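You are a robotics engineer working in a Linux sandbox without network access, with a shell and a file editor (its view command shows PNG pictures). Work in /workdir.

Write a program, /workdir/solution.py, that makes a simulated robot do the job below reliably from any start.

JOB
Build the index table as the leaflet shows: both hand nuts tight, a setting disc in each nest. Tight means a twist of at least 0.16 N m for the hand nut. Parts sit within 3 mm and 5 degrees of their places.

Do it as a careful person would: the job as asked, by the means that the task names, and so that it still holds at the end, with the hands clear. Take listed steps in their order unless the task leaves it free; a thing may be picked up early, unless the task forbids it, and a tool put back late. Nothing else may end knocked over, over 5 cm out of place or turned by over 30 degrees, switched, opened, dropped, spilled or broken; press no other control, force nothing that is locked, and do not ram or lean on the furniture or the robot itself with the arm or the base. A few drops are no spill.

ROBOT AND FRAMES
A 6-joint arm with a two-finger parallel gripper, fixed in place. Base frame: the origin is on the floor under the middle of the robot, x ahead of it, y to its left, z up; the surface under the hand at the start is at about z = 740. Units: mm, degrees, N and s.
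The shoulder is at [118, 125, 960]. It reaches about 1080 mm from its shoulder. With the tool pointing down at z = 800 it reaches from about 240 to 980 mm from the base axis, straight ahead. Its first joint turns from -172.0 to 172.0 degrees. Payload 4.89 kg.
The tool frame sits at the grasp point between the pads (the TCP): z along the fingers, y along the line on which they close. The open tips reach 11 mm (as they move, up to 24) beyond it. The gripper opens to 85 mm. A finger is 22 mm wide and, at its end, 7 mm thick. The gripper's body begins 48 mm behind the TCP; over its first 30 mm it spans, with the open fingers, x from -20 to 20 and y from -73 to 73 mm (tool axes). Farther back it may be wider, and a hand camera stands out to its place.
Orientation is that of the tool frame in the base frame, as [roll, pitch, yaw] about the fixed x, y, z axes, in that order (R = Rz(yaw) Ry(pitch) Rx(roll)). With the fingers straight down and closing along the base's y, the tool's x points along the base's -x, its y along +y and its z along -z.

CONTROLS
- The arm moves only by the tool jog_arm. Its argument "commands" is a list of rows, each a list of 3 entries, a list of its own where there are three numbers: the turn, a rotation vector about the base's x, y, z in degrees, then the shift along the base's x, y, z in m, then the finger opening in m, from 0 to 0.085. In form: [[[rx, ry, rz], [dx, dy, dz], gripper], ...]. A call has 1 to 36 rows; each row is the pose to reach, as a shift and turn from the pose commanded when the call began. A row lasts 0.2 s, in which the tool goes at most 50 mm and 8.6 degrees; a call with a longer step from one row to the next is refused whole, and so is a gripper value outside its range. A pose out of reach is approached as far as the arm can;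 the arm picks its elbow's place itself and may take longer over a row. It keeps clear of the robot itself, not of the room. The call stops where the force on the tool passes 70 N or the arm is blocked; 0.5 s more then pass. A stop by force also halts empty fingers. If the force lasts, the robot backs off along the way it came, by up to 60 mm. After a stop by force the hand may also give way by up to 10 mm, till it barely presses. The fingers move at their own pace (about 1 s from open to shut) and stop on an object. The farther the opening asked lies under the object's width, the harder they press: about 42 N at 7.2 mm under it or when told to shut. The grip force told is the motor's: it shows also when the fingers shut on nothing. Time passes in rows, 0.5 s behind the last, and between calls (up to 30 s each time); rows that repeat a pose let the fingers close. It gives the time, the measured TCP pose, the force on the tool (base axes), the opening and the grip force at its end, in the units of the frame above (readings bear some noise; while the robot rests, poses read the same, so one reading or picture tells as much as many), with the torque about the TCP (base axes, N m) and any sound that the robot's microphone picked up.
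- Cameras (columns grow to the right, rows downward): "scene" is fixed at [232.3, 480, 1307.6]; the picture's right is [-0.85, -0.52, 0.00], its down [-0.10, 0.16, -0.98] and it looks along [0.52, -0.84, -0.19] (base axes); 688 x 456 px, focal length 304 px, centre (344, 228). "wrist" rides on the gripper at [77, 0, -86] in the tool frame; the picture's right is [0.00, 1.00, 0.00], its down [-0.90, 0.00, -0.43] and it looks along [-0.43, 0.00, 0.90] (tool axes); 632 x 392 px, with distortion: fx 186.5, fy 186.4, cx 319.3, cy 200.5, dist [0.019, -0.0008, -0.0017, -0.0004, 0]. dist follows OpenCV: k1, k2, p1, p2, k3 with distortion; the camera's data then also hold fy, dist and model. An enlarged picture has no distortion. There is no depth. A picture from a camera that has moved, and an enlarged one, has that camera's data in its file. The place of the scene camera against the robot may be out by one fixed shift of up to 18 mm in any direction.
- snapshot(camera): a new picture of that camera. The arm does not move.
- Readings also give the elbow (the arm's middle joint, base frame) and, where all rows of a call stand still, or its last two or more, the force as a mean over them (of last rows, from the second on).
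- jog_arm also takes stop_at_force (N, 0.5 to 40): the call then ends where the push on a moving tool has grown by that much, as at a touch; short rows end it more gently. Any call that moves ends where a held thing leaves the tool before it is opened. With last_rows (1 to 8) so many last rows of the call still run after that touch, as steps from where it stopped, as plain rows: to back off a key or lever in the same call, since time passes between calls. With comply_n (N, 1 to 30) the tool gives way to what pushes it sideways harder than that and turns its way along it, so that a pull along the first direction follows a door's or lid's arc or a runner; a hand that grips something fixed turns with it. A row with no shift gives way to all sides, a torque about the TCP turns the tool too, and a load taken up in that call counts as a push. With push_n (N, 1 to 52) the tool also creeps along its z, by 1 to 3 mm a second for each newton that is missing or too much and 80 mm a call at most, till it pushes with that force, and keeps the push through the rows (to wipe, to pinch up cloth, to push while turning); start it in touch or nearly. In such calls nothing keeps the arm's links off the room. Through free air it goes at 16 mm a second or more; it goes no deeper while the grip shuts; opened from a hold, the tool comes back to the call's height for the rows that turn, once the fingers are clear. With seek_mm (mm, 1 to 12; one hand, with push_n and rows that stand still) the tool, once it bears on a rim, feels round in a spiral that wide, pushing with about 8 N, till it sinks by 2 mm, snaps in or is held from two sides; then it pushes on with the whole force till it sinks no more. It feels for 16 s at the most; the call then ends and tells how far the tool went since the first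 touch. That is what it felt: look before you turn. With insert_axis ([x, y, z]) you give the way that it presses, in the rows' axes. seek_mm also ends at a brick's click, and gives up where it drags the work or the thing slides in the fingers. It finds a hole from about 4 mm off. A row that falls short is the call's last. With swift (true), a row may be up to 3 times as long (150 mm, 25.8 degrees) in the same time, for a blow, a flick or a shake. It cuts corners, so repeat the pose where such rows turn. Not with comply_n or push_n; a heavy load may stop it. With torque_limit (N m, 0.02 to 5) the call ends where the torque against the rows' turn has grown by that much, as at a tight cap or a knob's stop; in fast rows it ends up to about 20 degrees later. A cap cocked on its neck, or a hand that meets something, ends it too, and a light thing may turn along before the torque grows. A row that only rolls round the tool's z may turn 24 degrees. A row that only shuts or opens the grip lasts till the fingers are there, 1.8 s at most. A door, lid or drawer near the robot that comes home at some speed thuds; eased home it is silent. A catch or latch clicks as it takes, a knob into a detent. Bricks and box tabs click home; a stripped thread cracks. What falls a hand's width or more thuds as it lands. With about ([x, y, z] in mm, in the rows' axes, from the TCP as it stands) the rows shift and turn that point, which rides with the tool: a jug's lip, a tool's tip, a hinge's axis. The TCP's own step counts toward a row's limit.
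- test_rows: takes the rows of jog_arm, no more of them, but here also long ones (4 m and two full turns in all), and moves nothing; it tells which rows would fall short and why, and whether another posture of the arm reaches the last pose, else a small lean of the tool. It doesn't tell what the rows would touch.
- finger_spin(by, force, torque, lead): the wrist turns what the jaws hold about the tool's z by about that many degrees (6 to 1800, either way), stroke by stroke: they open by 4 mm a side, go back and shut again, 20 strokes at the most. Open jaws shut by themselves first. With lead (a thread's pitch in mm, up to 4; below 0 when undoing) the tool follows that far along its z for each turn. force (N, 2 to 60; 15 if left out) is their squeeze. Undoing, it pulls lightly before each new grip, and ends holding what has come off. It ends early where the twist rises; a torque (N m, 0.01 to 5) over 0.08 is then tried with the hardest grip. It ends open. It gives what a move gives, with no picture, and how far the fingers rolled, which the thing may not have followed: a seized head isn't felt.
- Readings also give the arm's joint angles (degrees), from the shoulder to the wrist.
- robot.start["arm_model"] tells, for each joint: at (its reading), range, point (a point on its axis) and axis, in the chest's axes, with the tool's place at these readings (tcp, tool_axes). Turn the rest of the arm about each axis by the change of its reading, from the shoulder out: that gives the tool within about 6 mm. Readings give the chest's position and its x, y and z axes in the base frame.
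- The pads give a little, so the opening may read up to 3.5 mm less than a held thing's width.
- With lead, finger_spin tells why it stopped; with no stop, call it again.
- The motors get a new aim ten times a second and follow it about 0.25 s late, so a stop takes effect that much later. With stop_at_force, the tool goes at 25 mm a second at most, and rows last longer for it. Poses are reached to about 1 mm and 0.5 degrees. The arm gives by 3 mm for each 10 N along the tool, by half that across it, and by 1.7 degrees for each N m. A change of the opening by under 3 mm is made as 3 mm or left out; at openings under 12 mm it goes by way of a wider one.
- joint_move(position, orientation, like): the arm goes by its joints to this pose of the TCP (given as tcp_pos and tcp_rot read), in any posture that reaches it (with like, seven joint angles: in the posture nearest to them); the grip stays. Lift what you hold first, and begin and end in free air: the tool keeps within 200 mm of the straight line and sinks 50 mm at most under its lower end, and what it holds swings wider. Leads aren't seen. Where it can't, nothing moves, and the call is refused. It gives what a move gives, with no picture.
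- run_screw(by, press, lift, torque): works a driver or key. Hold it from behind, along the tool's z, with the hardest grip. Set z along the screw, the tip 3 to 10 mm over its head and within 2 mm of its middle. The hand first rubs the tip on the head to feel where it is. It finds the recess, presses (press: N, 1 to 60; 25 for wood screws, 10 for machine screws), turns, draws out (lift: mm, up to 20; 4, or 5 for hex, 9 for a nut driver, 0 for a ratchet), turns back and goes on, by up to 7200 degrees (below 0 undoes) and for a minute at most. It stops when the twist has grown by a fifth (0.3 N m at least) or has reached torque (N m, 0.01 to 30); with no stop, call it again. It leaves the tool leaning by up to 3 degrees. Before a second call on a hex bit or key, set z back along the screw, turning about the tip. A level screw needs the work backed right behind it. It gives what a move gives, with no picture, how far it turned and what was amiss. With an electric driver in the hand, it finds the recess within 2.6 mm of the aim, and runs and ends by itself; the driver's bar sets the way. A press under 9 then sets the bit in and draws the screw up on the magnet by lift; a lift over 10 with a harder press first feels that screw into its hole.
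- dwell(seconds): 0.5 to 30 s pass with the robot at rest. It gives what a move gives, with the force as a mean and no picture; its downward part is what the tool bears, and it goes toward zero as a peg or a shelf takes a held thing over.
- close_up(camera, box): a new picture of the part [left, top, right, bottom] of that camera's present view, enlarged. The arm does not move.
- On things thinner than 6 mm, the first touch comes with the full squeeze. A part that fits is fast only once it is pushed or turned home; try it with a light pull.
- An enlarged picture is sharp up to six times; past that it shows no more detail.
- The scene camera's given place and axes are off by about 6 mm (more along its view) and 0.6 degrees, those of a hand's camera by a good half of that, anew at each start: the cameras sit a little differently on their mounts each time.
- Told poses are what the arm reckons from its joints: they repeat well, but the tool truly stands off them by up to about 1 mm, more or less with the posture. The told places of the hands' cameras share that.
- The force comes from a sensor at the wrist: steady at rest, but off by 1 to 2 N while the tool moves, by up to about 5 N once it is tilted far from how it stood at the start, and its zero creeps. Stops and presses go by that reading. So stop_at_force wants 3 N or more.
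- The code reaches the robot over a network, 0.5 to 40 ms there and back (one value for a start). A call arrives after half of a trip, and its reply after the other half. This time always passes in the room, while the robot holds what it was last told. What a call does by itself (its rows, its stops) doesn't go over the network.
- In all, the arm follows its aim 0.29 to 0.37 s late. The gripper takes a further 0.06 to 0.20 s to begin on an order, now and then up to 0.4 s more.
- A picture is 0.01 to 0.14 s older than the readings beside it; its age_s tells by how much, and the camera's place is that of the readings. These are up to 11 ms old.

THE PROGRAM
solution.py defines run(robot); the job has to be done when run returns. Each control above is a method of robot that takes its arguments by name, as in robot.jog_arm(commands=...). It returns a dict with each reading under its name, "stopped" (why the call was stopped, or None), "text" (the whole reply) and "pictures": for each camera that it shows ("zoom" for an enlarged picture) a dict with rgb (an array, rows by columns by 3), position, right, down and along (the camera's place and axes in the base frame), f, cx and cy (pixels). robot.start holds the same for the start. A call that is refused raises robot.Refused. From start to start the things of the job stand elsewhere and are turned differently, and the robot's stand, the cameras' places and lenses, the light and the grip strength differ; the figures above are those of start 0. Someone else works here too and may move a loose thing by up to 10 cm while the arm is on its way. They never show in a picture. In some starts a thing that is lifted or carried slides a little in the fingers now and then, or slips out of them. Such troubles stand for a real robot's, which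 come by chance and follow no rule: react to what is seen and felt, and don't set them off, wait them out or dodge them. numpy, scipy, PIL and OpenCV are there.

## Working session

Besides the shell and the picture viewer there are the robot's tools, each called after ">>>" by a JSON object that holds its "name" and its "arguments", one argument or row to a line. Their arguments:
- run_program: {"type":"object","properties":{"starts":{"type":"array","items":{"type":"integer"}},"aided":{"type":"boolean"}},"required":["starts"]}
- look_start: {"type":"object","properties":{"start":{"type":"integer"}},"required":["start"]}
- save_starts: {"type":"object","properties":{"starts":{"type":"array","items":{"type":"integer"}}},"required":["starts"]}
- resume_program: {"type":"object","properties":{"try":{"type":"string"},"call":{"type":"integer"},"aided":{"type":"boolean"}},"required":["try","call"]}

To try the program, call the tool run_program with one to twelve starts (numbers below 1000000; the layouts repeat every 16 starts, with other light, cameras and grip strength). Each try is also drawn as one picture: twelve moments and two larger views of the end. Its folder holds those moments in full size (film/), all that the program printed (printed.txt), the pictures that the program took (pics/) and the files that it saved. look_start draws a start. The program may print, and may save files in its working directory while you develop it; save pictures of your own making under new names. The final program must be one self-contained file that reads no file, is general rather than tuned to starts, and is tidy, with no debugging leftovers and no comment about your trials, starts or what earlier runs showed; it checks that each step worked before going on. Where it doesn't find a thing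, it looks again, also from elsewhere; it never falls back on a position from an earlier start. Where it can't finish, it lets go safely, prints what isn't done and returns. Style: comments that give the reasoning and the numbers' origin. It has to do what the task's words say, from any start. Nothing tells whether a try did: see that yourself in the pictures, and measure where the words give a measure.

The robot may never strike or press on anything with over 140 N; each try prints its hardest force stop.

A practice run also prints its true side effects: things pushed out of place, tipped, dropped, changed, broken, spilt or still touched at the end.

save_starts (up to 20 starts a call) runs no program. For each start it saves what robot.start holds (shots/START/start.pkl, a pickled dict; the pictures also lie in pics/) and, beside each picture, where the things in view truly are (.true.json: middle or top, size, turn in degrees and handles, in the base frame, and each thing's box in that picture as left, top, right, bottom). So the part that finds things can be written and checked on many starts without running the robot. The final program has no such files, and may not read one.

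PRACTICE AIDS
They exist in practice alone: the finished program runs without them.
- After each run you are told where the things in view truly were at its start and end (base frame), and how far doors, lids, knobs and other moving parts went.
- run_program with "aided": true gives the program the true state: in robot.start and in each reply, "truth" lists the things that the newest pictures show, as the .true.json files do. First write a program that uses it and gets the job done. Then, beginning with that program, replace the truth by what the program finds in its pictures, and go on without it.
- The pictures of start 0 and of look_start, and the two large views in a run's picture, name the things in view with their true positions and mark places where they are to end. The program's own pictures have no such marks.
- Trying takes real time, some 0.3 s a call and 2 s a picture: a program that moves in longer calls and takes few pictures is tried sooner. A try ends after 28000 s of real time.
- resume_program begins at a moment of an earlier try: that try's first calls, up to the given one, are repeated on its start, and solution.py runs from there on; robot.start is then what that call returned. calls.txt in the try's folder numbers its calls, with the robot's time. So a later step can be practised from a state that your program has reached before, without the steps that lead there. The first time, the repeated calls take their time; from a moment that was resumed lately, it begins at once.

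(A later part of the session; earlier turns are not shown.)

```bash
cd /workdir && cat src/a_shapes.py src/b_vision.py
```

```text
"""Builds the index table as its leaflet shows.

The wrist camera does all the looking.  Each part is a set of 3-D edges that is fitted to enlarged
pictures; the bed plate, seen from several sides, also calibrates the camera's mount.  Parts are
lowered under a force stop, and each step is checked by depth and by a picture.

Units are mm, degrees, N and N m, in the base frame.  A thing's pose is the vector
[x, y, z of the middle of its foot, yaw, tilt about x, tilt about y].
"""
from collections import namedtuple
from dataclasses import dataclass, replace
from itertools import product

import cv2
import numpy as np
from scipy.spatial.transform import Rotation

UP = np.array([0.0, 0.0, 1.0])
ROUGH_TABLE_Z = 740.0      # from the task; the calibration measures it


class Setback(Exception):
    """A step went wrong in a way that looking again and repeating it may put right."""


class GiveUp(Exception):
    """A step can't be done."""


# ---------------------------------------------------------------------------- geometry

def wrap(angle, period=360.0):
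    return (angle + period / 2) % period - period / 2


def heading(angle):
    a = np.radians(angle)
    return np.stack([np.cos(a), np.sin(a), 0 * a], -1)


def bearing(p):
    return np.degrees(np.arctan2(p[..., 1], p[..., 0]))


def turn(vector):
    return Rotation.from_rotvec(vector, degrees=True).as_matrix()


def turn_of(matrix):
    return Rotation.from_matrix(matrix).as_rotvec(degrees=True)


def attitude(pose):
    return turn([pose[4], pose[5], 0]) @ turn(pose[3] * UP)


def level(position, yaw=0.0):
    return np.r_[position, yaw, 0.0, 0.0]


def tilt(pose):
    return np.hypot(pose[4], pose[5])


def apart(a, b):
    """Horizontal distance."""
    return np.linalg.norm(a[..., :2] - b[..., :2], axis=-1)


def grid(reach, step):
    g = np.arange(-round(reach / step), round(reach / step) + 1) * step
    return np.stack(np.meshgrid(g, g, [0.0]), -1).reshape(-1, 3)


def fingertip(opening):
    """How far the tips lie beyond the TCP: they swing on 57 mm links, from 11 mm (open) to 24 (shut)."""
    return 11 + (np.sqrt(57.15 ** 2 - (opening / 2 - 5.3) ** 2) - 43.3) * 13 / 13.6


# ---------------------------------------------------------------------------- the parts
# Sizes were measured in enlarged pictures.  An edge is a table of rows [point, tangent].  A chamfer
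# is listed with both its edges, as the light decides which of the two shows.

def chain(points):
    step = np.diff(points, axis=0)
    return np.c_[points[:-1] + step / 2, step / np.linalg.norm(step, axis=1, keepdims=True)]


def line(a, b, z, n):
    return chain(np.c_[np.linspace(a, b, n + 1), np.full(n + 1, z)])


def arc(radius, z, n, at=(0, 0), span=(0, 360)):
    a = span[0] + (np.arange(n) + 0.5) * (span[1] - span[0]) / n
    return np.c_[radius * heading(a) + [*at, z], heading(a + 90)]


def rings(n, *radius_z, at=(0, 0)):
    return np.vstack([arc(radius, z, n, at) for radius, z in radius_z])


def copies(edge, *angles):
    return np.vstack([(edge.reshape(-1, 3) @ turn(a * UP).T).reshape(-1, 6) for a in angles])


def mirrored(edge):
    return np.vstack([edge, edge * [1, -1, 1, 1, -1, 1]])


def knob_outline(z):
    a = np.linspace(0, 360, 97)
    return chain(heading(a) * (15.67 + 1.45 * np.cos(np.radians(8 * a)))[:, None] + z * UP)


@dataclass(eq=False)
class Kind:
    name: str
    centred: list           # edges that look the same at any yaw
    solids: list            # upright cylinders (x, y, radius, bottom, top) that hide or obstruct
    turning: list = ()      # edges that tell the yaw
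    period: float = 0       # the turn after which it looks the same; 0 for a round part
    count: int = 1
    width: float = 0        # what the gripper reads on it
    tips: float = 0         # height of the fingertips over its foot in the grip
    blob: tuple = (0, 0)    # range of the largest circle within its outline
    face: object = None     # a ring on which its colour is read
    colour: tuple = ()      # ranges of blueness, greenness and brightness against the table's
    slack: float = 0.3      # how far a true edge may lie from these
    on_side: "Kind" = None  # how it looks after a fall, if it can come to rest like that
    reverse: "Kind" = None  # how it looks with top and underside swapped, if they differ
    turned: "Kind" = None   # for a fallen part: what a quarter turn in the hand makes of it

    def __post_init__(self):
        self.edges = np.vstack([*self.centred, *self.turning])
        self.n_centred = sum(len(e) for e in self.centred)
        self.radius = np.linalg.norm(self.edges[:, :2], axis=1).max()
        self.height = self.edges[:, 2].max()
        self.cloud = np.vstack([arc(r, top, int(r) + 4, (x, y))[:, :3] for x, y, radius, _, top in self.solids
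                                for r in np.arange(radius, 0, -8)])


def bush(name, height, tips, width, colour):
    return Kind(name, [rings(40, (12.5, height), (13, height - 0.5)), rings(30, (7.15, height), (6.3, height - 0.85))],
                [(0, 0, 13, 0, height - 0.5)], width=width, tips=tips, blob=(9, 19), face=arc(10, height, 40),
                colour=colour)


PALE = ((-0.17, -0.04), (-0.04, 0.03), (0.8, 9))
IVORY = ((-0.24, -0.07), (0.01, 0.09), (1.0, 9))
BRASS = ((-0.7, -0.135), (-0.03, 0.25), (0.6, 9))
BRONZE = ((-0.7, -0.17), (-0.12, 0.005), (0.3, 9))
RED = ((-1, -0.15), (-1, -0.09), (0.3, 9))
GREEN = ((-0.15, 0.15), (0.09, 2), (0.2, 9))
BLACK = ((-0.15, 0.02), (-0.06, 0.03), (0, 1.3))

CORNERS = (45, 135, 225, 315)
PEG_CIRCLE = 52.0
STAR_POST = np.array([-55.0, 0.0, 97.0])      # the tips of the posts; the bed's x points to its stripe
DRIVER_POST = np.array([50.0, 0.0, 92.0])
STRIPE_X = 115.5
BED_TOP = 16.0
BED_SIZE = np.array([150, 75, BED_TOP])       # from the middle of its foot

TALL_BUSH = bush("tall bush", 16, 7, 25.7, IVORY)
SHORT_BUSH = bush("short bush", 10, 3, 24.7, BRONZE)
DRIVER = Kind("driver wheel", [arc(6.1, 39, 30)],
              [(0, 0, 17, 0, 32), (0, 0, 14, 32, 39), (0, 0, 61, 0, 15), (55, 0, 27, 0, 5), (74, 0, 3, 5, 15)],
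              [arc(61.05, 15, 70, span=(48, 312)), mirrored(line((48, 39.3), (77, 10.3), 5, 14)),
               arc(3.45, 15, 16, (74.25, 0))],
              period=360, width=33.6, tips=18, blob=(54, 72), face=arc(24, 15, 40), colour=RED)
STAR = Kind("star wheel", [arc(6.1, 31, 30)], [(0, 0, 17, 0, 24), (0, 0, 14, 24, 31), (0, 0, 74, 0, 8)],
            [copies(arc(61.8, 8, 20, (105, 0), (143, 217)), 0, 90, 180, 270),
             copies(mirrored(line((32, 4.3), (72, 4.3), 8, 10)), *CORNERS)],
            period=90, width=33.1, tips=11, blob=(22, 52), face=arc(22, 8, 40), colour=GREEN, slack=0.5)
PULLEY = Kind("toothed pulley", [rings(40, (20.05, 20), (6.3, 20))], [(0, 0, 20, 0, 20)],
              width=40.1, tips=6, blob=(16, 25), face=arc(13, 20, 40), colour=PALE)
NUT = Kind("hand nut", [arc(4.25, 21, 30)], [(0, 0, 17, 0, 21)], [knob_outline(21)], period=45, count=2,
           width=31.9, tips=9, blob=(9, 21), face=arc(9, 21, 40), colour=BLACK)
# Bright light washes out the dial's hub and pegs and swells its rim, so the rim has more points and slack.
DIAL = Kind("dial plate", [arc(82.1, 8, 180), rings(20, (17.3, 26), (18, 25.3), (6.4, 25.3), (7.1, 26))],
            [(0, 0, 18, 8, 25.5), (0, 0, 82, 0, 8), *[(*PEG_CIRCLE * heading(a)[:2], 7, 8, 15) for a in CORNERS]],
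            [copies(rings(16, (6.8, 16), (8, 14.8), at=(PEG_CIRCLE, 0)), *CORNERS)],
            period=90, width=35.3, tips=11, blob=(70, 92), face=arc(70, 8, 40), colour=PALE, slack=0.7)
NEST = Kind("disc nest", [arc(28.6, 16, 80), rings(30, (25.4, 15.2), (26.2, 16), (8.3, 11.4), (9, 12))],
            [(0, 0, 28.5, 0, 11.5)], count=4, width=56.4, tips=3.5, blob=(24, 35), face=arc(16, 12, 40), colour=PALE)
DISC = Kind("setting disc",
            [rings(60, (24.05, 12), (25, 11)), rings(20, *[(r, 12) for r in (21.05, 20.45, 18.05, 17.45)])],
            [(0, 0, 25, 0, 11.5)], count=4, width=49.7, tips=5.5, blob=(21, 32), face=arc(12, 12, 40), colour=BRASS)
PARTS = (TALL_BUSH, SHORT_BUSH, DRIVER, STAR, PULLEY, NUT, DIAL, NEST, DISC)


def add_falls(kind, rims, **underside):
    """On its side a part has its top towards +x and shows the upper halves of its rims.  One with an
    underside of its own can also lie upside down."""
    r = max(kind.width / 2, np.abs(rims[:, 0]).max())
    edges = (rims.reshape(-1, 3) @ turn([0, 90, 0]).T).reshape(-1, 6) + [-kind.height / 2, 0, r, 0, 0, 0]
    kind.on_side = replace(kind, centred=[], turning=[edges[edges[:, 2] > r]], solids=[(0, 0, r, 0, r)],
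                           period=360 if underside else 180, face=arc(2, 2 * r, 6), turned=kind)
    if underside:
        kind.reverse = replace(kind, **underside, reverse=kind, turned=kind.on_side)


add_falls(TALL_BUSH, rings(60, (12.9, 0.3), (12.9, 15.7)))
add_falls(SHORT_BUSH, rings(60, (12.9, 0.3), (12.9, 9.7)))
add_falls(DISC, rings(60, (24.8, 0.5), (24.8, 11.5)))
add_falls(NEST, rings(60, (28.2, 0.4), (28.5, 16)),
          centred=[arc(28.2, 16, 40), arc(8.3, 16, 60)], face=arc(16, 16, 40), solids=[(0, 0, 28.2, 0, 15.5)])
add_falls(PULLEY, np.vstack([rings(60, (20, 0), (20, 20)), arc(6.3, 20, 24)]),
          centred=[rings(40, (20.05, 20), (6.3, 11.5))], face=arc(18, 20, 40), solids=[(0, 0, 20, 0, 11.5)])
add_falls(NUT, rings(60, (9.3, 0), (15.7, 9), (15.7, 21)),
          centred=[rings(30, (4.2, 21), (9.3, 21))], turning=[knob_outline(12)], face=arc(12, 12, 40),
          solids=[(0, 0, 17, 0, 12), (0, 0, 9, 12, 21)])
# A nut lies on its lobes at any roll, so its rims are only roughly known; its brass boss tells it instead.
NUT.on_side = NUT.reverse.turned = replace(NUT.on_side, slack=0.9, face=arc(2, 25, 6, (-7.5, 0)), colour=BRASS)

BED = Kind("bed plate", [],
           [(post[0], 0, radius, BED_TOP, post[2] - drop) for post in (STAR_POST, DRIVER_POST)
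            for radius, drop in ((6, 14), (2.4, 0))],
           [line((105, -70), (105, 70), 16.3, 30), line((126, -70), (126, 70), 16.3, 30),
            mirrored(line((-140, 75), (140, 75), 14.5, 40)), copies(line((150, -68), (150, 68), 14.5, 20), 0, 180),
            arc(3.1, STAR_POST[2], 24, STAR_POST[:2]), arc(3.1, DRIVER_POST[2], 24, DRIVER_POST[:2])], period=360)
BED.cloud = np.vstack([BED.cloud, [p + BED_TOP * UP for p in grid(150, 7.5) if abs(p[1]) <= 75]])


@dataclass(eq=False)
class Thing:
    kind: Kind
    pose: np.ndarray

    def at(self, points):
        """Points of the thing's own frame in the base frame."""
        return points @ attitude(self.pose).T + self.pose[:3]

    def edges(self, rows=slice(None)):
        edges = self.kind.edges[rows]
        return self.at(edges[:, :3]), edges[:, 3:] @ attitude(self.pose).T

    def solids(self):
        """The cylinders stay upright, so on a tilted thing they end at the low side of their tops."""
        slope = np.sin(np.radians(tilt(self.pose)))
        return [(*middle[:2], radius, bottom + self.pose[2], middle[2] - slope * radius)
                for x, y, radius, bottom, top in self.kind.solids for middle in [self.at(np.array([x, y, top]))]]

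    @property
    def middle(self):
        return self.at(self.kind.height / 2 * UP)


# ---------------------------------------------------------------------------- pictures

def sample(image, uv):
    """The image's values at any array of pixel positions (cv2.remap wants them in short rows)."""
    flat = uv.reshape(-1, 2).astype(np.float32)
    rows = np.pad(flat, ((0, 1024 - len(flat) % 1024), (0, 0))).reshape(-1, 1024, 2)
    values = cv2.remap(image, rows, None, cv2.INTER_LINEAR).reshape(-1, *image.shape[2:])
    return values[:len(flat)].reshape(uv.shape[:-1] + image.shape[2:])


def tint(rgb):
    """Blueness, greenness and brightness; the first two hardly depend on the exposure."""
    r, g, b = np.moveaxis(np.float32(rgb), -1, 0)
    total = r + g + b + 20
    return np.stack([(b - r) / total, (2 * g - r - b) / total, total], -1)


class View:
    """A wrist picture with the place of the camera and of the fingers."""

    def __init__(self, picture, tcp, tool, opening, mount):
        self.rgb = picture["rgb"]
        self.tcp, self.tool, self.opening = tcp, tool, opening
        self.told_eye = np.array(picture["position"], float)
        self.told_axes = Rotation.from_matrix([picture[k] for k in ("right", "down", "along")]).as_matrix()
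        self.focal = np.array([picture["f"], picture.get("fy", picture["f"])])
        self.centre = np.array([picture["cx"], picture["cy"]])
        self.distortion = picture.get("dist")
        # The root lifts the contrast of dark parts against their shadows.
        self.image = cv2.GaussianBlur(np.sqrt(np.float32(self.rgb) * 255), (0, 0), 1.0)
        self.fields = {}
        self.remount(mount)

    def remount(self, mount):
        """Corrects the told place of the camera: a shift and a turn in its own axes, and a tilt of the
        whole hand about the base's x and y, which the joints' readings miss by up to half a degree."""
        droop = turn([*mount[6:], 0])
        self.eye = self.tcp + droop @ (self.told_eye + mount[:3] @ self.told_axes - self.tcp)
        self.axes = turn(mount[3:6]) @ self.told_axes @ droop.T

    def project(self, points):
        c = (points - self.eye) @ self.axes.T
        xy = c[..., :2] / np.maximum(c[..., 2:], 1e-3)
        if self.distortion is not None:
            k1, k2, p1, p2, _ = self.distortion
            r2 = np.minimum((xy ** 2).sum(-1, keepdims=True), 9)
            xy = xy * (1 + k1 * r2 + k2 * r2 ** 2 + 2 * (xy @ [p2, p1])[..., None]) + r2 * [p2, p1]
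        return xy * self.focal + self.centre

    def scale(self, points):
        """Pixels per mm."""
        return self.focal[0] / np.maximum((points - self.eye) @ self.axes[2], 10)

    def normals(self, points, tangents):
        t = self.project(points + 0.1 * tangents) - self.project(points)
        return t[:, ::-1] * [1, -1] / (np.linalg.norm(t, axis=1, keepdims=True) + 1e-9)

    def sees(self, points, solids=()):
        """Which points lie in the picture, hidden neither by one of the solids nor by the gripper."""
        uv = self.project(points)
        seen = ((uv > 3) & (uv < np.array(self.rgb.shape[1::-1]) - 4)).all(-1)
        ray = self.eye - points
        for x, y, radius, bottom, top in solids:
            enter, leave = (np.clip((z - points[..., 2]) / ray[..., 2], 0, 1) for z in (bottom, top - 0.5))
            off, flat = points[..., :2] - [x, y], ray[..., :2]
            nearest = np.clip(-(off * flat).sum(-1) / ((flat ** 2).sum(-1) + 1e-9), enter, leave)
            seen &= (leave <= enter) | (np.linalg.norm(off + nearest[..., None] * flat, axis=-1) > radius + 0.5)
        # The fingers fill the slab |x| < 11 of the tool frame and thicken towards the palm.
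        eye, ray = (self.eye - self.tcp) @ self.tool, -ray @ self.tool
        for x in (13, 6, 0, -6, -13):
            t = (x - eye[0]) / np.minimum(ray[..., 0], -1e-6)
            outside = np.abs(eye[1] + t * ray[..., 1]) - self.opening / 2
            behind = fingertip(self.opening) + 2 - eye[2] - t * ray[..., 2]
            seen &= ~((t < 1) & (behind > 0) & ((behind > 55) | ((outside > -1.5) & (outside < 12 + behind))))
        return seen

    def field(self, blur):
        """Edge directions as doubled angles, so that dark-on-light and light-on-dark count alike.
        Their length levels off at 1, so that a faint edge counts nearly as much as a strong one."""
        blur = round(max(blur, 1.0), 1)
        if blur not in self.fields:
            image = cv2.GaussianBlur(self.image, (0, 0), blur / 2)
            gx, gy = cv2.Sobel(image, -1, 1, 0) / 8, cv2.Sobel(image, -1, 0, 1) / 8
            xx, yy, xy = (gx * gx).sum(2), (gy * gy).sum(2), (gx * gy).sum(2)
            faint = 25 / (3 + blur)      # the slope of a step of some 30 grey levels
            field = np.dstack([xx - yy, 2 * xy]) / (xx + yy + faint ** 2)[..., None]
            self.fields[blur] = cv2.GaussianBlur(field, (0, 0), blur / 2)
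        return self.fields[blur]

    def match(self, points, tangents, shifts, step, solids):
        """How well the edges lie on those of the picture, for each of the shifts."""
        seen = self.sees(points, solids)
        nx, ny = self.normals(points, tangents)[seen].T
        field = self.field(step * self.scale(points.mean(0)))
        scores = [(sample(field, self.project(points[seen] + some[:, None])) * np.c_[nx * nx - ny * ny, 2 * nx * ny])
                  .sum((1, 2)) for some in np.array_split(shifts, len(shifts) // 4000 + 1)]
        return np.concatenate(scores) / max(seen.sum(), len(points) / 3)

    def edges_near(self, points, tangents, window):
        """For each point the picture's edge within about `window` mm: its place, normal and weight (0 to 1)."""
        uv, normal = self.project(points), self.normals(points, tangents)
        width = max(window * self.scale(points.mean(0)), 1.5)
        along = np.arange(-np.ceil(2 * width) - 2, np.ceil(2 * width) + 3) / 2
        profile = sample(self.image, uv[:, None] + along[:, None] * normal[:, None])
        slope = np.linalg.norm(profile[:, 2:] - profile[:, :-2], axis=2)
        before, middle, after, along = slope[:, :-2], slope[:, 1:-1], slope[:, 2:], along[2:-2]
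        peak = (middle >= before) & (middle > after)
        best = np.arange(len(uv)), (peak * middle * np.exp(-(along / width) ** 2)).argmax(1)
        a, b, c = before[best], middle[best], after[best]
        offset = along[best[1]] + np.clip((a - c) / np.minimum(a - 2 * b + c, -1e-6) / 4, -0.5, 0.5)
        return uv + offset[:, None] * normal, normal, peak[best] * b ** 2 / (b ** 2 + 25)

    def table_tint(self, blueness=None):
        """The table's tint, which tells the camera's colour cast and exposure, or None if it isn't in view.
        Unless its blueness is known, it is taken to be the bluest large area of those that aren't dark."""
        t = tint(cv2.blur(self.rgb, (5, 5))).reshape(-1, 3)
        t = t[(t[:, 2] > 0.4 * np.percentile(t[:, 2], 90)) & (np.abs(t[:, 1]) < 0.08)]
        if blueness is None:
            blueness = np.percentile(t[:, 0], 93)
        t = t[np.abs(t[:, 0] - blueness) < 0.03]       # the floor is at least 0.05 less blue, even in shadow
        return np.median(t, 0) if len(t) > 4000 else None


def peaks(scores, shifts, n, gap):
    """The indices of the n best scores whose shifts lie at least `gap` apart."""
    scores = scores.copy()
    for _ in range(n):
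        yield scores.argmax()
        scores[np.linalg.norm(shifts - shifts[scores.argmax()], axis=1) < gap] = -np.inf


def search(view, kind, pose, reach, step, yaws=None, solids=()):
    """The best pose on a grid of shifts and turns around the given one."""
    spots = [np.zeros(3)]
    if kind.n_centred and reach > 5 * step:       # a wide search goes by the round edges first
        shifts = grid(reach, step)
        scores = view.match(*Thing(kind, pose).edges(slice(kind.n_centred)), shifts, step, solids)
        spots, reach = [*spots, *shifts[list(peaks(scores, shifts, 3, 5))]], 2 * step
    loyalty = 0.004 * (yaws is not None)      # where the edges that tell the yaw are hidden, the given one stays
    if not kind.period:
        yaws = [0]
    elif yaws is None:
        yaws = np.arange(0, kind.period, np.degrees(2 * step / kind.radius))
    shifts, found = grid(reach, step), []
    for spot in spots:
        for yaw in yaws:
            thing = Thing(kind, pose + level(spot, yaw))
            scores = view.match(*thing.edges(), shifts, step, [*solids, *thing.solids()])
            found.append((scores.max() - loyalty * abs(yaw), thing.pose + level(shifts[scores.argmax()])))
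    return max(found, key=lambda f: f[0])[1]


def fit(views, kind, pose, spread, windows, solids=()):
    """Draws the edges onto the pictures' by robust least squares, in shrinking windows (mm).

    `spread` tells how far each entry of the pose may plausibly move (0 holds it).  Entries past the
    sixth are the camera's mount.  Returns them and the share of the edges that was found."""
    spread = np.array(spread, float)
    free, x = np.flatnonzero(spread), np.array(pose, float)

    def misses(x):
        if len(x) > 6:
            for view in views:
                view.remount(x[6:])
        points = Thing(kind, x).edges()[0]
        return np.concatenate([((view.project(points[seen]) - uv) * normal).sum(1) / view.scale(points[seen])
                               for view, seen, uv, normal, _ in found])

    for window in np.maximum(windows, kind.slack):
        thing = Thing(kind, x)
        points, tangents = thing.edges()
        visible = [(view, view.sees(points, [*solids, *thing.solids()])) for view in views]
        found = [(view, seen, *view.edges_near(points[seen], tangents[seen], window))
                 for view, seen in visible if seen.sum() >= 10]
        if not found:
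            return x, 0.0
        strength, miss = np.concatenate([f[4] for f in found]), misses(x)
        slope = np.stack([(misses(x + 0.01 * np.eye(len(x))[k]) - miss) / 0.01 for k in free], 1)
        change = np.zeros(len(free))
        for _ in range(6):
            weight = strength / (1 + ((miss + slope @ change) * 3 / window) ** 2) ** 2 / 0.5 ** 2
            change = np.linalg.solve(slope.T @ (slope * weight[:, None]) + np.diag(spread[free] ** -2),
                                     -slope.T @ (weight * miss) - (x - pose)[free] / spread[free] ** 2)
        x[free] += change
        miss = misses(x)
    close = np.abs(miss) < max(kind.slack, 0.8 / views[0].scale(x[:3]))
    return x, (strength * close).sum() / max(len(miss), len(points) / 3)


def locate(view, kind, pose, reach, yaws=None, solids=()):
    """Finds a thing near a pose, keeping its height and tilt.  Returns its pose and the share of edges found."""
    pixel = 1 / view.scale(pose[:3])
    spread = [5, 5, 0, 5 * bool(kind.period), 0, 0]
    pose = search(view, kind, pose, reach, max(1.2, pixel), yaws, solids)
    if kind.period:
        pose, _ = fit([view], kind, pose, spread, (2, 1.2), solids)
    # A second, fine search keeps the fit from settling on the wrong edge of a chamfer.
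    pose = search(view, kind, pose, 1.5, max(0.25, pixel / 2), [0], solids)
    return fit([view], kind, pose, spread, (0.5, 0.35, 0.35), solids)


def refine(views, kind, pose, solids=()):
    """Fits a thing's height and tilt as well."""
    return fit(views, kind, pose, [5, 5, 5, 5 * bool(kind.period), 5, 5], (0.8, 0.5, 0.35, 0.35), solids)


def colour_miss(views, thing, table_tint, solids=(), shifts=np.zeros(3)):
    """How far the thing's colour lies outside that of its kind (0 within), for each of the shifts.
    Glare may spoil the worst of several views, so that one is left out."""
    ring, (low, high), misses = thing.at(thing.kind.face[:, :3]), np.transpose(thing.kind.colour), []
    for view in views:
        seen = view.sees(ring, [*solids, *thing.solids()])
        if seen.any():
            rgb = np.median(sample(view.rgb, view.project(ring[seen] + shifts[..., None, :])), -2)
            colour = against(tint(rgb), table_tint)
            misses.append(np.abs(colour - np.clip(colour, low, high)) @ [1, 1, 0.1])
    return np.sort(misses, 0)[(len(misses) - 1) // 2] if misses else 1.0


def against(tints, table_tint):
    return (tints - table_tint * [1, 1, 0]) / [1, 1, table_tint[2]]


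# The table is mapped on square cells that cover the arm's whole reach.
CELL = 2.5
_AXIS = np.arange(-1200, 1200, CELL, dtype=np.float32)
CELLS = np.stack(np.meshgrid(_AXIS, _AXIS, [np.float32(0)], indexing="ij"), -1)[:, :, 0]


def cell_of(points):
    index = np.clip(np.rint((points[..., :2] - _AXIS[0]) / CELL).astype(int), 0, len(_AXIS) - 1)
    return index[..., 0], index[..., 1]


def depth_within(mask):
    return np.minimum(cv2.distanceTransform(np.uint8(mask), cv2.DIST_L2, 5), 400) * CELL


class Plan:
    """A picture redrawn as seen from straight above, true for things at height z."""

    def __init__(self, view, z, blueness):
        points = CELLS + np.float32([0, 0, z])
        self.seen = cv2.dilate(np.uint8(view.sees(points[::8, ::8])), np.ones((3, 3))).repeat(8, 0).repeat(8, 1) > 0
        self.seen[self.seen] = view.sees(points[self.seen])
        self.table_tint = view.table_tint(blueness)
        self.tints = np.zeros(points.shape, np.float32)
        if self.table_tint is not None:
            rgb = sample(cv2.GaussianBlur(view.rgb, (0, 0), 0.7), view.project(points[self.seen]))
            self.tints[self.seen] = against(tint(rgb), self.table_tint)
        # Grey things are about 0.11 less blue than the table.  Small blue patches are bores or highlights.
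        blue, green, bright = np.moveaxis(self.tints, -1, 0)
        bare = (blue > -0.06) & (np.abs(green) < 0.07) & (bright > 0.5)
        _, labels, stats, _ = cv2.connectedComponentsWithStats(np.uint8(bare), connectivity=4)
        self.bare = bare & (stats[:, 4] * CELL ** 2 > 3000)[labels]

    def blobs(self):
        """Middle and radius of the largest circles that fit into whatever covers the table."""
        depth = depth_within(~self.bare)
        smooth = cv2.GaussianBlur(depth, (0, 0), 0.7)
        tops = (smooth == cv2.dilate(smooth, np.ones((9, 9)))) & (depth > 8) & (depth < 100) & self.seen
        blobs = []
        for radius, middle in sorted(zip(depth[tops], CELLS[tops].astype(float)), key=lambda b: -b[0]):
            if all(apart(middle, other) > size for other, size in blobs):
                blobs.append((middle, radius))
        return blobs

    def stripes(self):
        """Middle and direction across of orange bars of about 21 x 150 mm.  Glare pales the orange."""
        for blueness in (-0.14, -0.18, -0.26):
            _, labels, stats, _ = cv2.connectedComponentsWithStats(
                np.uint8((self.tints[..., 0] < blueness) & (self.tints[..., 2] > 0.7)))
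            for k in np.flatnonzero(np.abs(stats[:, 4] * CELL ** 2 - 3500) < 1500):
                middle, size, angle = cv2.minAreaRect(CELLS[labels == k][:, :2].copy())
                if min(size) < 32 and 130 < max(size) < 170:
                    yield np.r_[middle, 0], angle + 90 * (size[0] > size[1])
```

```bash
cd /workdir && cat src/c_arm.py; sed -n 1,230p src/d_bench.py
```

```text
# ---------------------------------------------------------------------------- the arm

SHOULDER = np.array([60.0, 0.0, 960.0])      # where the first two joints' axes meet


class Hand(namedtuple("Hand", "tcp yaw lean")):
    """A pose of the tool with its closing line level.  `yaw` points from the TCP to the camera's side;
    at `lean` 0 the fingers point down, and a positive lean swings them towards that side."""

    @property
    def axes(self):
        x = heading(self.yaw)
        return np.c_[x, np.cross(x, UP), -UP] @ turn([0, self.lean, 0])

    def moved(self, shift=0.0, yaw=0.0):
        return Hand(self.tcp + shift, self.yaw + yaw, self.lean)

    def wrist(self):
        """The first joint's angle, the forearm's end and the way from there to the tool's axis.
        The lengths are the arm model's."""
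        axes = self.axes
        point = self.tcp - 242 * axes[:, 2]
        swing = bearing(point - SHOULDER) - np.degrees(np.arcsin(134 / max(134, apart(point, SHOULDER))))
        outward = np.cross(axes[:, 2], heading(swing + 90))
        return swing, point - 100 * outward / np.linalg.norm(outward), outward

    def posture(self):
        """First joint, distance from shoulder to wrist, and last joint."""
        swing, wrist, outward = self.wrist()
        arm = wrist - SHOULDER
        return swing, np.hypot(arm @ heading(swing), arm[2]), bearing(outward @ self.axes * [-1, 1, 1])

    def overswing(self):
        """How far the first joint is past where the upper arm meets the robot's body.  A lowered one goes further."""
        swing, wrist, _ = self.wrist()
        ahead, above = (wrist - SHOULDER) @ heading(swing), wrist[2] - SHOULDER[2]
        lowered = np.degrees(np.arctan2(ahead, above) - np.arccos(min(1, np.hypot(ahead, above) / 817)))
        return max(0.0, np.interp(lowered, (22, 46), (-107.5, -116)) - swing)

    def reachable(self):
        """Upper arm and forearm make 817 mm, and the last joint ends at 175 degrees."""
        _, stretch, twist = self.posture()
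        return 300 < stretch < 806 and abs(twist) < 168 and self.overswing() < 0.5

    def within_reach(self):
        swing, stretch, _ = self.posture()
        tcp = self.tcp - heading(swing) * max(0, stretch - 810)
        return self._replace(tcp=SHOULDER + turn(self.overswing() * UP) @ (tcp - SHOULDER))

    def turn_to(self, goal):
        """The turn in yaw to the goal that doesn't take the last joint past its ends."""
        (swing0, _, twist0), (swing1, _, twist1) = self.posture(), goal.posture()
        rough = wrap(swing1 - swing0) - (twist1 - twist0)
        return rough + wrap(goal.yaw - self.yaw - rough)

    def balls(self, opening):
        """Balls (middles, radii) that cover fingers, links, body, camera and wrist."""
        side, end = opening / 2, fingertip(opening)
        half = [(x, side + 4, end - back, 5) for x in (-6, 6) for back in (5, 14)]
        half += [(0, side + 8, end - 30, 12), (0, side + 10, end - 48, 16), (0, side / 2 + 30, -55, 22)]
        balls = np.array([*half, *np.multiply(half, [1, -1, 1, 1]), (75, 0, -100, 32), (-45, 0, -97, 25),
                          (0, 0, -90, 40), (0, 0, -150, 45), (0, 0, -230, 60)])
        return np.vstack([self.tcp + balls[:, :3] @ self.axes.T, self.wrist()[1]]), np.r_[balls[:, 3], 55]


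def facing(position, twist, lean=0.0):
    """The hand at a position with its last joint at about `twist`; 0 has the camera towards the robot."""
    return Hand(position, Hand(position, 0.0, 0.0).posture()[0] + 180 - twist, lean)


class Arm:
    """Absolute poses on top of jog_arm, whose rows count from the pose last commanded."""

    def __init__(self, robot):
        self.robot, self.reading = robot, robot.start
        self.opening = 85.0          # as commanded
        self.holding = None          # the width of what has to stay between the fingers
        self.aim, self.aim_axes = self.tcp, self.axes
        self.mount = np.zeros(8)
        self.wide = self.view(robot.start["pictures"]["wrist"])

    @property
    def tcp(self):
        return np.array(self.reading["tcp_pos"], float)

    @property
    def axes(self):
        return Rotation.from_euler("xyz", self.reading["tcp_rot"], degrees=True).as_matrix()

    @property
    def hand(self):
        axes = self.aim_axes
        return Hand(self.aim, bearing(axes[:, 1]) + 90, np.degrees(np.arcsin(axes[2, 0])))

    @property
    def width(self):
        return self.reading["gripper_width"]

    @property
    def force(self):
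        return np.array(self.reading["contact_force"], float)

    def send(self, hands, **options):
        """One call.  Returns whether it ran to its end."""
        rows = [[turn_of(h.axes @ self.aim_axes.T).tolist(), ((h.tcp - self.aim) / 1000).tolist(), self.opening / 1000]
                for h in hands]
        try:
            self.reading = self.robot.jog_arm(commands=rows, **options)
        except self.robot.Refused as refusal:
            raise Setback(f"a move was refused: {refusal}") from refusal
        last = hands[-1]
        off, turned = self.tcp - last.tcp, turn_of(self.axes @ last.axes.T)
        giving = "push_n" in options or "comply_n" in options
        stopped = bool(self.reading["stopped"]) or (np.linalg.norm(off) > 10 and not giving)       # or it fell short
        # The commanded pose isn't told.  Each landing scatters round it by about 0.4 mm, so the
        # readings only nudge its estimate, unless the call ended somewhere else.
        wandered = stopped or "comply_n" in options or "seek_mm" in options
        trust = 1.0 if wandered or np.linalg.norm(off) > 2.5 or np.linalg.norm(turned) > 2 else 0.35
        self.aim, self.aim_axes = last.tcp + trust * off, turn(trust * turned) @ last.axes
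        if "push_n" in options and not stopped:       # the arm gives by 0.3 mm for each newton
            self.aim = np.r_[(self.aim if wandered else last.tcp)[:2], self.tcp[2] - 0.3 * self.force[2]]
        if self.holding and self.width < self.holding - 6:
            self.holding = None
            raise Setback("the part left the fingers")
        return not stopped

    def follow(self, hands, step=42.0, turn_step=7.8, rest=1, **options):
        """Passes through poses whose yaws count on from the present one.  Returns False at a stop."""
        rows, last = [], self.hand
        for hand in hands:
            change = np.hypot(hand.yaw - last.yaw, hand.lean - last.lean)
            n = int(max(np.linalg.norm(hand.tcp - last.tcp) / step, change / turn_step)) + 1
            rows += [Hand(*(a + (b - a) * k / n for a, b in zip(last, hand))) for k in range(1, n + 1)]
            last = hand
        rows += rows[-1:] * rest
        while rows:
            # A call's turns are kept under half a turn, where a rotation vector flips.
            n = next((k for k, row in enumerate(rows[:36]) if abs(row.yaw - rows[0].yaw) > 150), 36)
            if not self.send(rows[:n], **options):
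                return False
            rows = rows[n:]
        return True

    def move(self, goal, **options):
        """Goes straight to a pose."""
        return self.follow([goal._replace(yaw=self.hand.yaw + self.hand.turn_to(goal))], **options)

    def roll(self, angle, step, **options):
        """Turns on the spot, for which a row may be up to 24 degrees.  Returns False at a stop."""
        calls = int(abs(angle) // 140) + 1
        return all(self.follow([self.hand.moved(yaw=angle / calls)], turn_step=step, rest=0, **options)
                   for _ in range(calls))

    def feel(self, goal, force, **options):
        """Goes straight to a pose, slowly, until the push has grown by `force`.  Returns whether it got there."""
        return self.move(goal, step=4.5, rest=0, stop_at_force=force, **options)

    def set_opening(self, opening):
        self.opening, self.holding = min(opening, 85.0), None
        self.send([self.hand])

    def view(self, picture):
        return View(picture, self.tcp, self.axes, self.width, self.mount)

    def enlarge(self, box):
        return self.view(self.robot.close_up(camera="wrist", box=[float(b) for b in box])["pictures"]["zoom"])

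    def look_at(self, middle, radius):
        """An enlarged picture of a ball.  The camera rides on the tool, so the first picture tells where it lies."""
        wide = self.wide
        point = wide.tcp + wide.tool @ self.axes.T @ (middle - self.tcp)
        size = np.array(wide.rgb.shape[1::-1])
        half = np.minimum(max(33, radius * wide.scale(point)) * size / size[1], size / 2)     # six times at most
        centre = np.clip(wide.project(point), half, size - half)
        return self.enlarge([*centre - half, *centre + half])


# ---------------------------------------------------------------------------- what lies where

FOUND = 0.4      # share of a thing's edges that a close picture shows at the least; a wrong place gives under 0.3
SURE = 0.6       # a share that clutter doesn't reach by chance


def distinct(found):
    """Those of some sightings, the best first, that don't lie at the place of a better one."""
    return [(score, thing) for k, (score, thing) in enumerate(found)
            if all(np.linalg.norm(thing.middle - other.middle) > 10 for _, other in found[:k])]


class Bench:
    """Finds the things on the table and moves the hand among them."""

    def __init__(self, arm):
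        self.arm = arm
        self.table = ROUGH_TABLE_Z
        self.blueness = arm.wide.table_tint()[0]            # the hand starts over the table
        self.bed = None
        self.loose, self.built = [], []
        self.bare = self.plan(arm.wide, 0).bare             # where the table has last been seen
        self.ever_bare = np.zeros_like(self.bare)           # where it has been seen since the calibration
        self.room = np.full(CELLS.shape[:2], 1000.0)        # distance to unknown things such as the leaflet
        self.inland = self.room                             # distance to those or to the table's edge
        self.refuted = []                                   # sightings that a close look didn't bear out
        self.strays = []                                    # where small things lie that fit no upright part

    def plan(self, view, height):
        return Plan(view, self.table + height, self.blueness)

    def things(self, but=None):
        return [t for t in (self.bed, *self.built, *self.loose) if t and t is not but]

    def solids(self, but=None):
        return [s for t in self.things(but) for s in t.solids()]

    def cloud(self, but=None):
        return np.vstack([np.zeros((0, 3)), *[t.at(t.kind.cloud) for t in self.things(but)]])

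    def missing(self, kind):
        return sum(t.kind.name == kind.name for t in self.things()) < kind.count

    def possible(self, thing):
        """Whether a sighting keeps out of the table and all other things, whose edges and print can mimic a part."""
        points = np.vstack([thing.at(thing.kind.edges[:, :3] * [1, 1, part]) for part in (0.25, 0.5, 0.75)])
        z = points[:, 2]
        inside = [(apart(points, np.array([x, y])) < radius - 2) & (bottom + 1 < z) & (z < top - 1)
                  for x, y, radius, bottom, top in self.solids()]
        inside.append((np.abs((points - self.bed.pose[:3]) @ attitude(self.bed.pose)) < BED_SIZE - 2).all(1))
        on_table = self.inland[cell_of(thing.middle)] > -12 and thing.pose[2] > self.table - 5
        return on_table and np.any(inside, 0).mean() < 0.25

    def floating(self, thing):
        cloud = self.cloud()
        support = cloud[apart(cloud, thing.pose) < thing.kind.radius + 5, 2].max(initial=self.table)
        return thing.pose[2] > support + 8 + thing.kind.radius * np.sin(np.radians(tilt(thing.pose)))

    def doubted(self, thing):
        """Whether a sighting has proved wrong before, or is a small one off the free table."""
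        return (any(t.kind is thing.kind and np.linalg.norm((t.pose - thing.pose)[:3]) < 10 for t in self.refuted)
                or (thing.kind.radius < 25 and self.inland[cell_of(thing.pose)] < 0))

    def riders(self, base):
        """What has been built on the bed, or what turns with the dial."""
        return [t for t in self.built if base is self.bed or t.kind in (NEST, DISC)]

    def assembly(self, base):
        """The bed or the dial with its riders, as one thing."""
        pose, axes = base.pose, attitude(base.pose)
        parts = [Thing(t.kind, level((t.pose[:3] - pose[:3]) @ axes, t.pose[3] - pose[3]))
                 for t in (base, *self.riders(base))]
        solids = [s for t in parts for s in t.solids()]
        return Thing(Kind("assembly", [], solids, [np.hstack(t.edges()) for t in parts], period=360), pose)

    def update(self, base, pose):
        """Notes a new place and yaw of the bed or the dial, and so of its riders."""
        old = base.pose.copy()
        base.pose[[0, 1, 3]] = pose[[0, 1, 3]]
        for thing in self.riders(base):
            thing.pose = level(base.at((thing.pose[:3] - old[:3]) @ attitude(old)), thing.pose[3] + pose[3] - old[3])

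    # ---- looking round

    def overview(self, attempt=0):
        """Pictures of the whole table from above.  Each attempt takes them from other places."""
        arm, views = self.arm, []
        height, radius = ((450, 720), (380, 620), (380, 790))[attempt % 3]
        arm.opening = 85.0
        self.rise()
        left = list(np.arange(-86, 155, 22) + 7 * (attempt % 3))      # bearings; further right is the robot's body
        while True:
            # Each picture shows where the table goes on.  The hand stays over it, as the room is unknown.
            spread = bearing(CELLS[self.bare & (np.linalg.norm(CELLS, axis=2) < 1100)])
            if len(spread) < 1000:
                spread = bearing(arm.tcp) + np.array([-12, 12])
            low, high = np.percentile(spread, [0.3, 99.7])
            wanted = [b for b in left if low < b < high]
            if not wanted:
                return views
            b = min(wanted, key=lambda b: abs(b - bearing(arm.tcp)))
            left.remove(b)
            # The picture's long side runs outward, across the table's whole depth.
            spot = radius * heading(b) + (self.table + height) * UP
            self.travel(Hand(spot + 50 * heading(b - 90), b - 90, 0.0).within_reach(), floor=330)
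            views.append(arm.enlarge([130, 0, 510, 235]))       # the part of the view above the fingers
            self.bare |= self.plan(views[-1], 0).bare

    def best_bed(self, kind, guesses):
        """The best of some pictures' rough poses of the bed, and the share of edges found."""
        found = [fit([view], kind, pose, [10, 10, 10, 3, 0, 0], (5, 3, 2, 2)) for view, pose in guesses]
        pose, share = max(found, key=lambda f: f[1], default=(np.zeros(6), 0))
        return np.r_[pose[:2], self.table, pose[3:]], share

    def find_bed(self, views):
        """The bed, found by its orange stripe, or None."""
        guesses = []
        for view in views:
            for middle, across in self.plan(view, BED_TOP).stripes():
                for yaw in (across, across + 180):
                    pose = level(middle - STRIPE_X * heading(yaw) + self.table * UP, yaw)
                    guesses.append((view, search(view, BED, pose, 6, 2, (-2, -1, 0, 1, 2))))
        pose, share = self.best_bed(BED, guesses)
        return Thing(BED, pose) if share > SURE else None

    def track_bed(self, views):
        """Finds the bed again, as it may have been moved.  The driver hides part of the stripe, so all edges serve."""
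        work, yaws = self.assembly(self.bed), np.arange(-30, 31, 2.5)
        views = sorted(views, key=lambda view: -view.sees(work.edges()[0]).sum())[:2]
        pose, share = self.best_bed(work.kind, [(v, search(v, work.kind, work.pose, 108, 4, yaws)) for v in views])
        if share < FOUND:
            pose = work.pose
        close, _ = self.look_round(pose[:3], 150)       # a picture from afar can be out by 3 mm
        pose, share = fit(close, work.kind, pose, [5, 5, 0, 2, 0, 0], (6, 4, 3, 2, 1.2, 0.8))
        if share > FOUND:
            self.update(self.bed, pose)
        for dial in (t for t in self.built if t.kind is DIAL):       # its lock leaves it a few degrees of play
            pose, share = locate(close[1], self.assembly(dial).kind, dial.pose, 1, yaws / 5, self.solids(but=dial))
            if share > FOUND:
                self.update(dial, level(dial.pose[:3], pose[3]))

    def calibrate(self, overviews):
        """The camera sits up to 10 mm off its told place.  Views of the bed from all sides tell how; the
        leaning ones tell the camera's height on the tool from the table's."""
        arm, views = self.arm, []
        for twist, height, lean in zip(range(-150, 151, 60), (170, 200, 220) * 2, (0, 22, 0) * 2):
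            hand = facing(self.bed.pose[:3] + height * UP, twist, lean)
            self.travel(hand.moved(-(30 - lean) * heading(hand.yaw)).within_reach(), floor=140)
            views.append(arm.look_at(self.bed.at(BED_TOP * UP), 150))
        views += [view for view in overviews if view.sees(self.bed.edges()[0]).mean() > 0.7]
        x, share = fit(views, BED, np.r_[self.bed.pose, arm.mount], [20, 20, 10, 5, 0, 0, 6, 6, 8, 1, 1, 1, 0.5, 0.5],
                       (10, 8, 6, 4, 3, 2, 1.2, 0.8, 0.8))
        if share > 0.65:
            self.bed.pose, arm.mount, self.table = x[:6], x[6:], x[2]
        return share > 0.65

    def take_stock(self, views):
        """Lists the loose parts that the pictures show."""
        sightings, before, self.loose = [], self.loose, []
        self.bare, unseen = np.zeros_like(self.bare), np.ones_like(self.bare)
        for view in views:
            view.remount(self.arm.mount)
            plan = self.plan(view, 8)
            self.bare |= plan.bare
            unseen &= ~plan.seen
            for middle, radius in plan.blobs():
                for kind in PARTS:
                    if kind.blob[0] < radius < kind.blob[1]:
                        pose, share = locate(view, kind, level(middle + self.table * UP), 8 + kind.radius / 6)
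                        thing = Thing(kind, pose)
                        # Print on the leaflet or on a carton has no bare table round it.
                        around = plan.bare[cell_of(thing.at(arc(kind.radius + 20, 0, 36)[:, :3]))].mean()
                        score = share - 8 * colour_miss([view], thing, plan.table_tint) - max(0, 0.35 - around)
                        score += 0.1 * any(t.kind is kind and apart(t.pose, pose) < 6 for t in before)
                        sightings.append((score, thing))
        # What several pictures agree on comes first.
        sightings = [(score, thing) for score, thing in sightings if score > (SURE if self.doubted(thing) else 0.33)]
        votes = [sum(s for s, t in sightings if t.kind is thing.kind and apart(t.pose, thing.pose) < 8) + score
                 for score, thing in sightings]
        for k in np.argsort(votes)[::-1]:
            thing = sightings[k][1]
            if self.missing(thing.kind) and all(apart(t.pose, thing.pose) > 22 for t in self.loose + self.built):
                self.loose.append(thing)
        self.bare |= unseen & self.ever_bare
        self.map_table()

    def map_table(self):
        """What isn't a known thing is an obstacle if it is large and has always been there, else a stray."""
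        known, table = np.zeros((2, *self.bare.shape), np.uint8)
        known[cell_of(self.cloud())] = 1
        self.bare |= cv2.dilate(known, np.ones((11, 11))) > 0      # with their sides and shadows
        # Only the largest area counts, as a patch of the floor can look like the table.
        _, labels, stats, _ = cv2.connectedComponentsWithStats(np.uint8(self.bare | self.ever_bare))
        cv2.fillConvexPoly(table, cv2.convexHull(cv2.findNonZero(np.uint8(labels == 1 + stats[1:, 4].argmax()))), 1)
        self.bare &= table > 0
        self.ever_bare |= self.bare
        covered = np.uint8(table & ~self.ever_bare)
        unknown = covered & cv2.dilate(cv2.erode(covered, np.ones((21, 21))), np.ones((41, 41)))     # over 50 mm wide
        self.room, self.inland = (depth_within(free) - depth_within(~free) for free in (unknown == 0, table > unknown))
        small = cv2.morphologyEx(np.uint8(table & ~self.bare) - unknown, cv2.MORPH_OPEN, np.ones((3, 3)))
        _, labels, stats, _ = cv2.connectedComponentsWithStats(small)
        spots = [CELLS[labels == k].mean(0) for k in np.flatnonzero(np.abs(stats[:, 4] * CELL ** 2 - 2100) < 2000)]
        self.strays = [spot for spot in spots if self.bare[cell_of(spot + arc(45, 0, 36)[:, :3])].mean() > 0.45]

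    # ---- finding a part that has fallen

    def look_round(self, middle, radius):
        """Pictures of a ball from three sides, and the table's tint."""
        views = []
        for twist in (-100, 0, 100):
            hand = facing(np.r_[middle[:2], self.table + 190], twist)
            self.travel(self.vantage(hand.moved(-15 * heading(hand.yaw))), floor=140)
            views.append(self.arm.look_at(middle, radius))
        return views, self.arm.enlarge([130, 0, 510, 235]).table_tint(self.blueness)

    def upright_guesses(self, views, kind, place, reach, n):
        """The best places at any height where a part's round edges show in all views."""
        middle = np.r_[place[:2], self.table]
        shifts = (grid(reach, 2.5) + np.arange(0, 100, 3)[:, None, None] * UP).reshape(-1, 3)
        edges = Thing(kind, level(middle)).edges(slice(kind.n_centred))
        scores = sum(view.match(*edges, shifts, 2.5, ()) for view in views)
        for thing in self.things():
            if thing.kind is kind:
                scores[np.linalg.norm(middle + shifts - thing.pose[:3], axis=1) < 9] = -9
        for k in peaks(scores, shifts, n, 10):
            for way_up in filter(None, (kind, kind.reverse)):
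                yield way_up, search(views[1], way_up, level(middle + shifts[k]), 2.4, 1.2)

    def fallen_guesses(self, views, kind, place, reach, table_tint):
        """The best places of a part on its side, resting on whatever is under it, and the best for each direction."""
```

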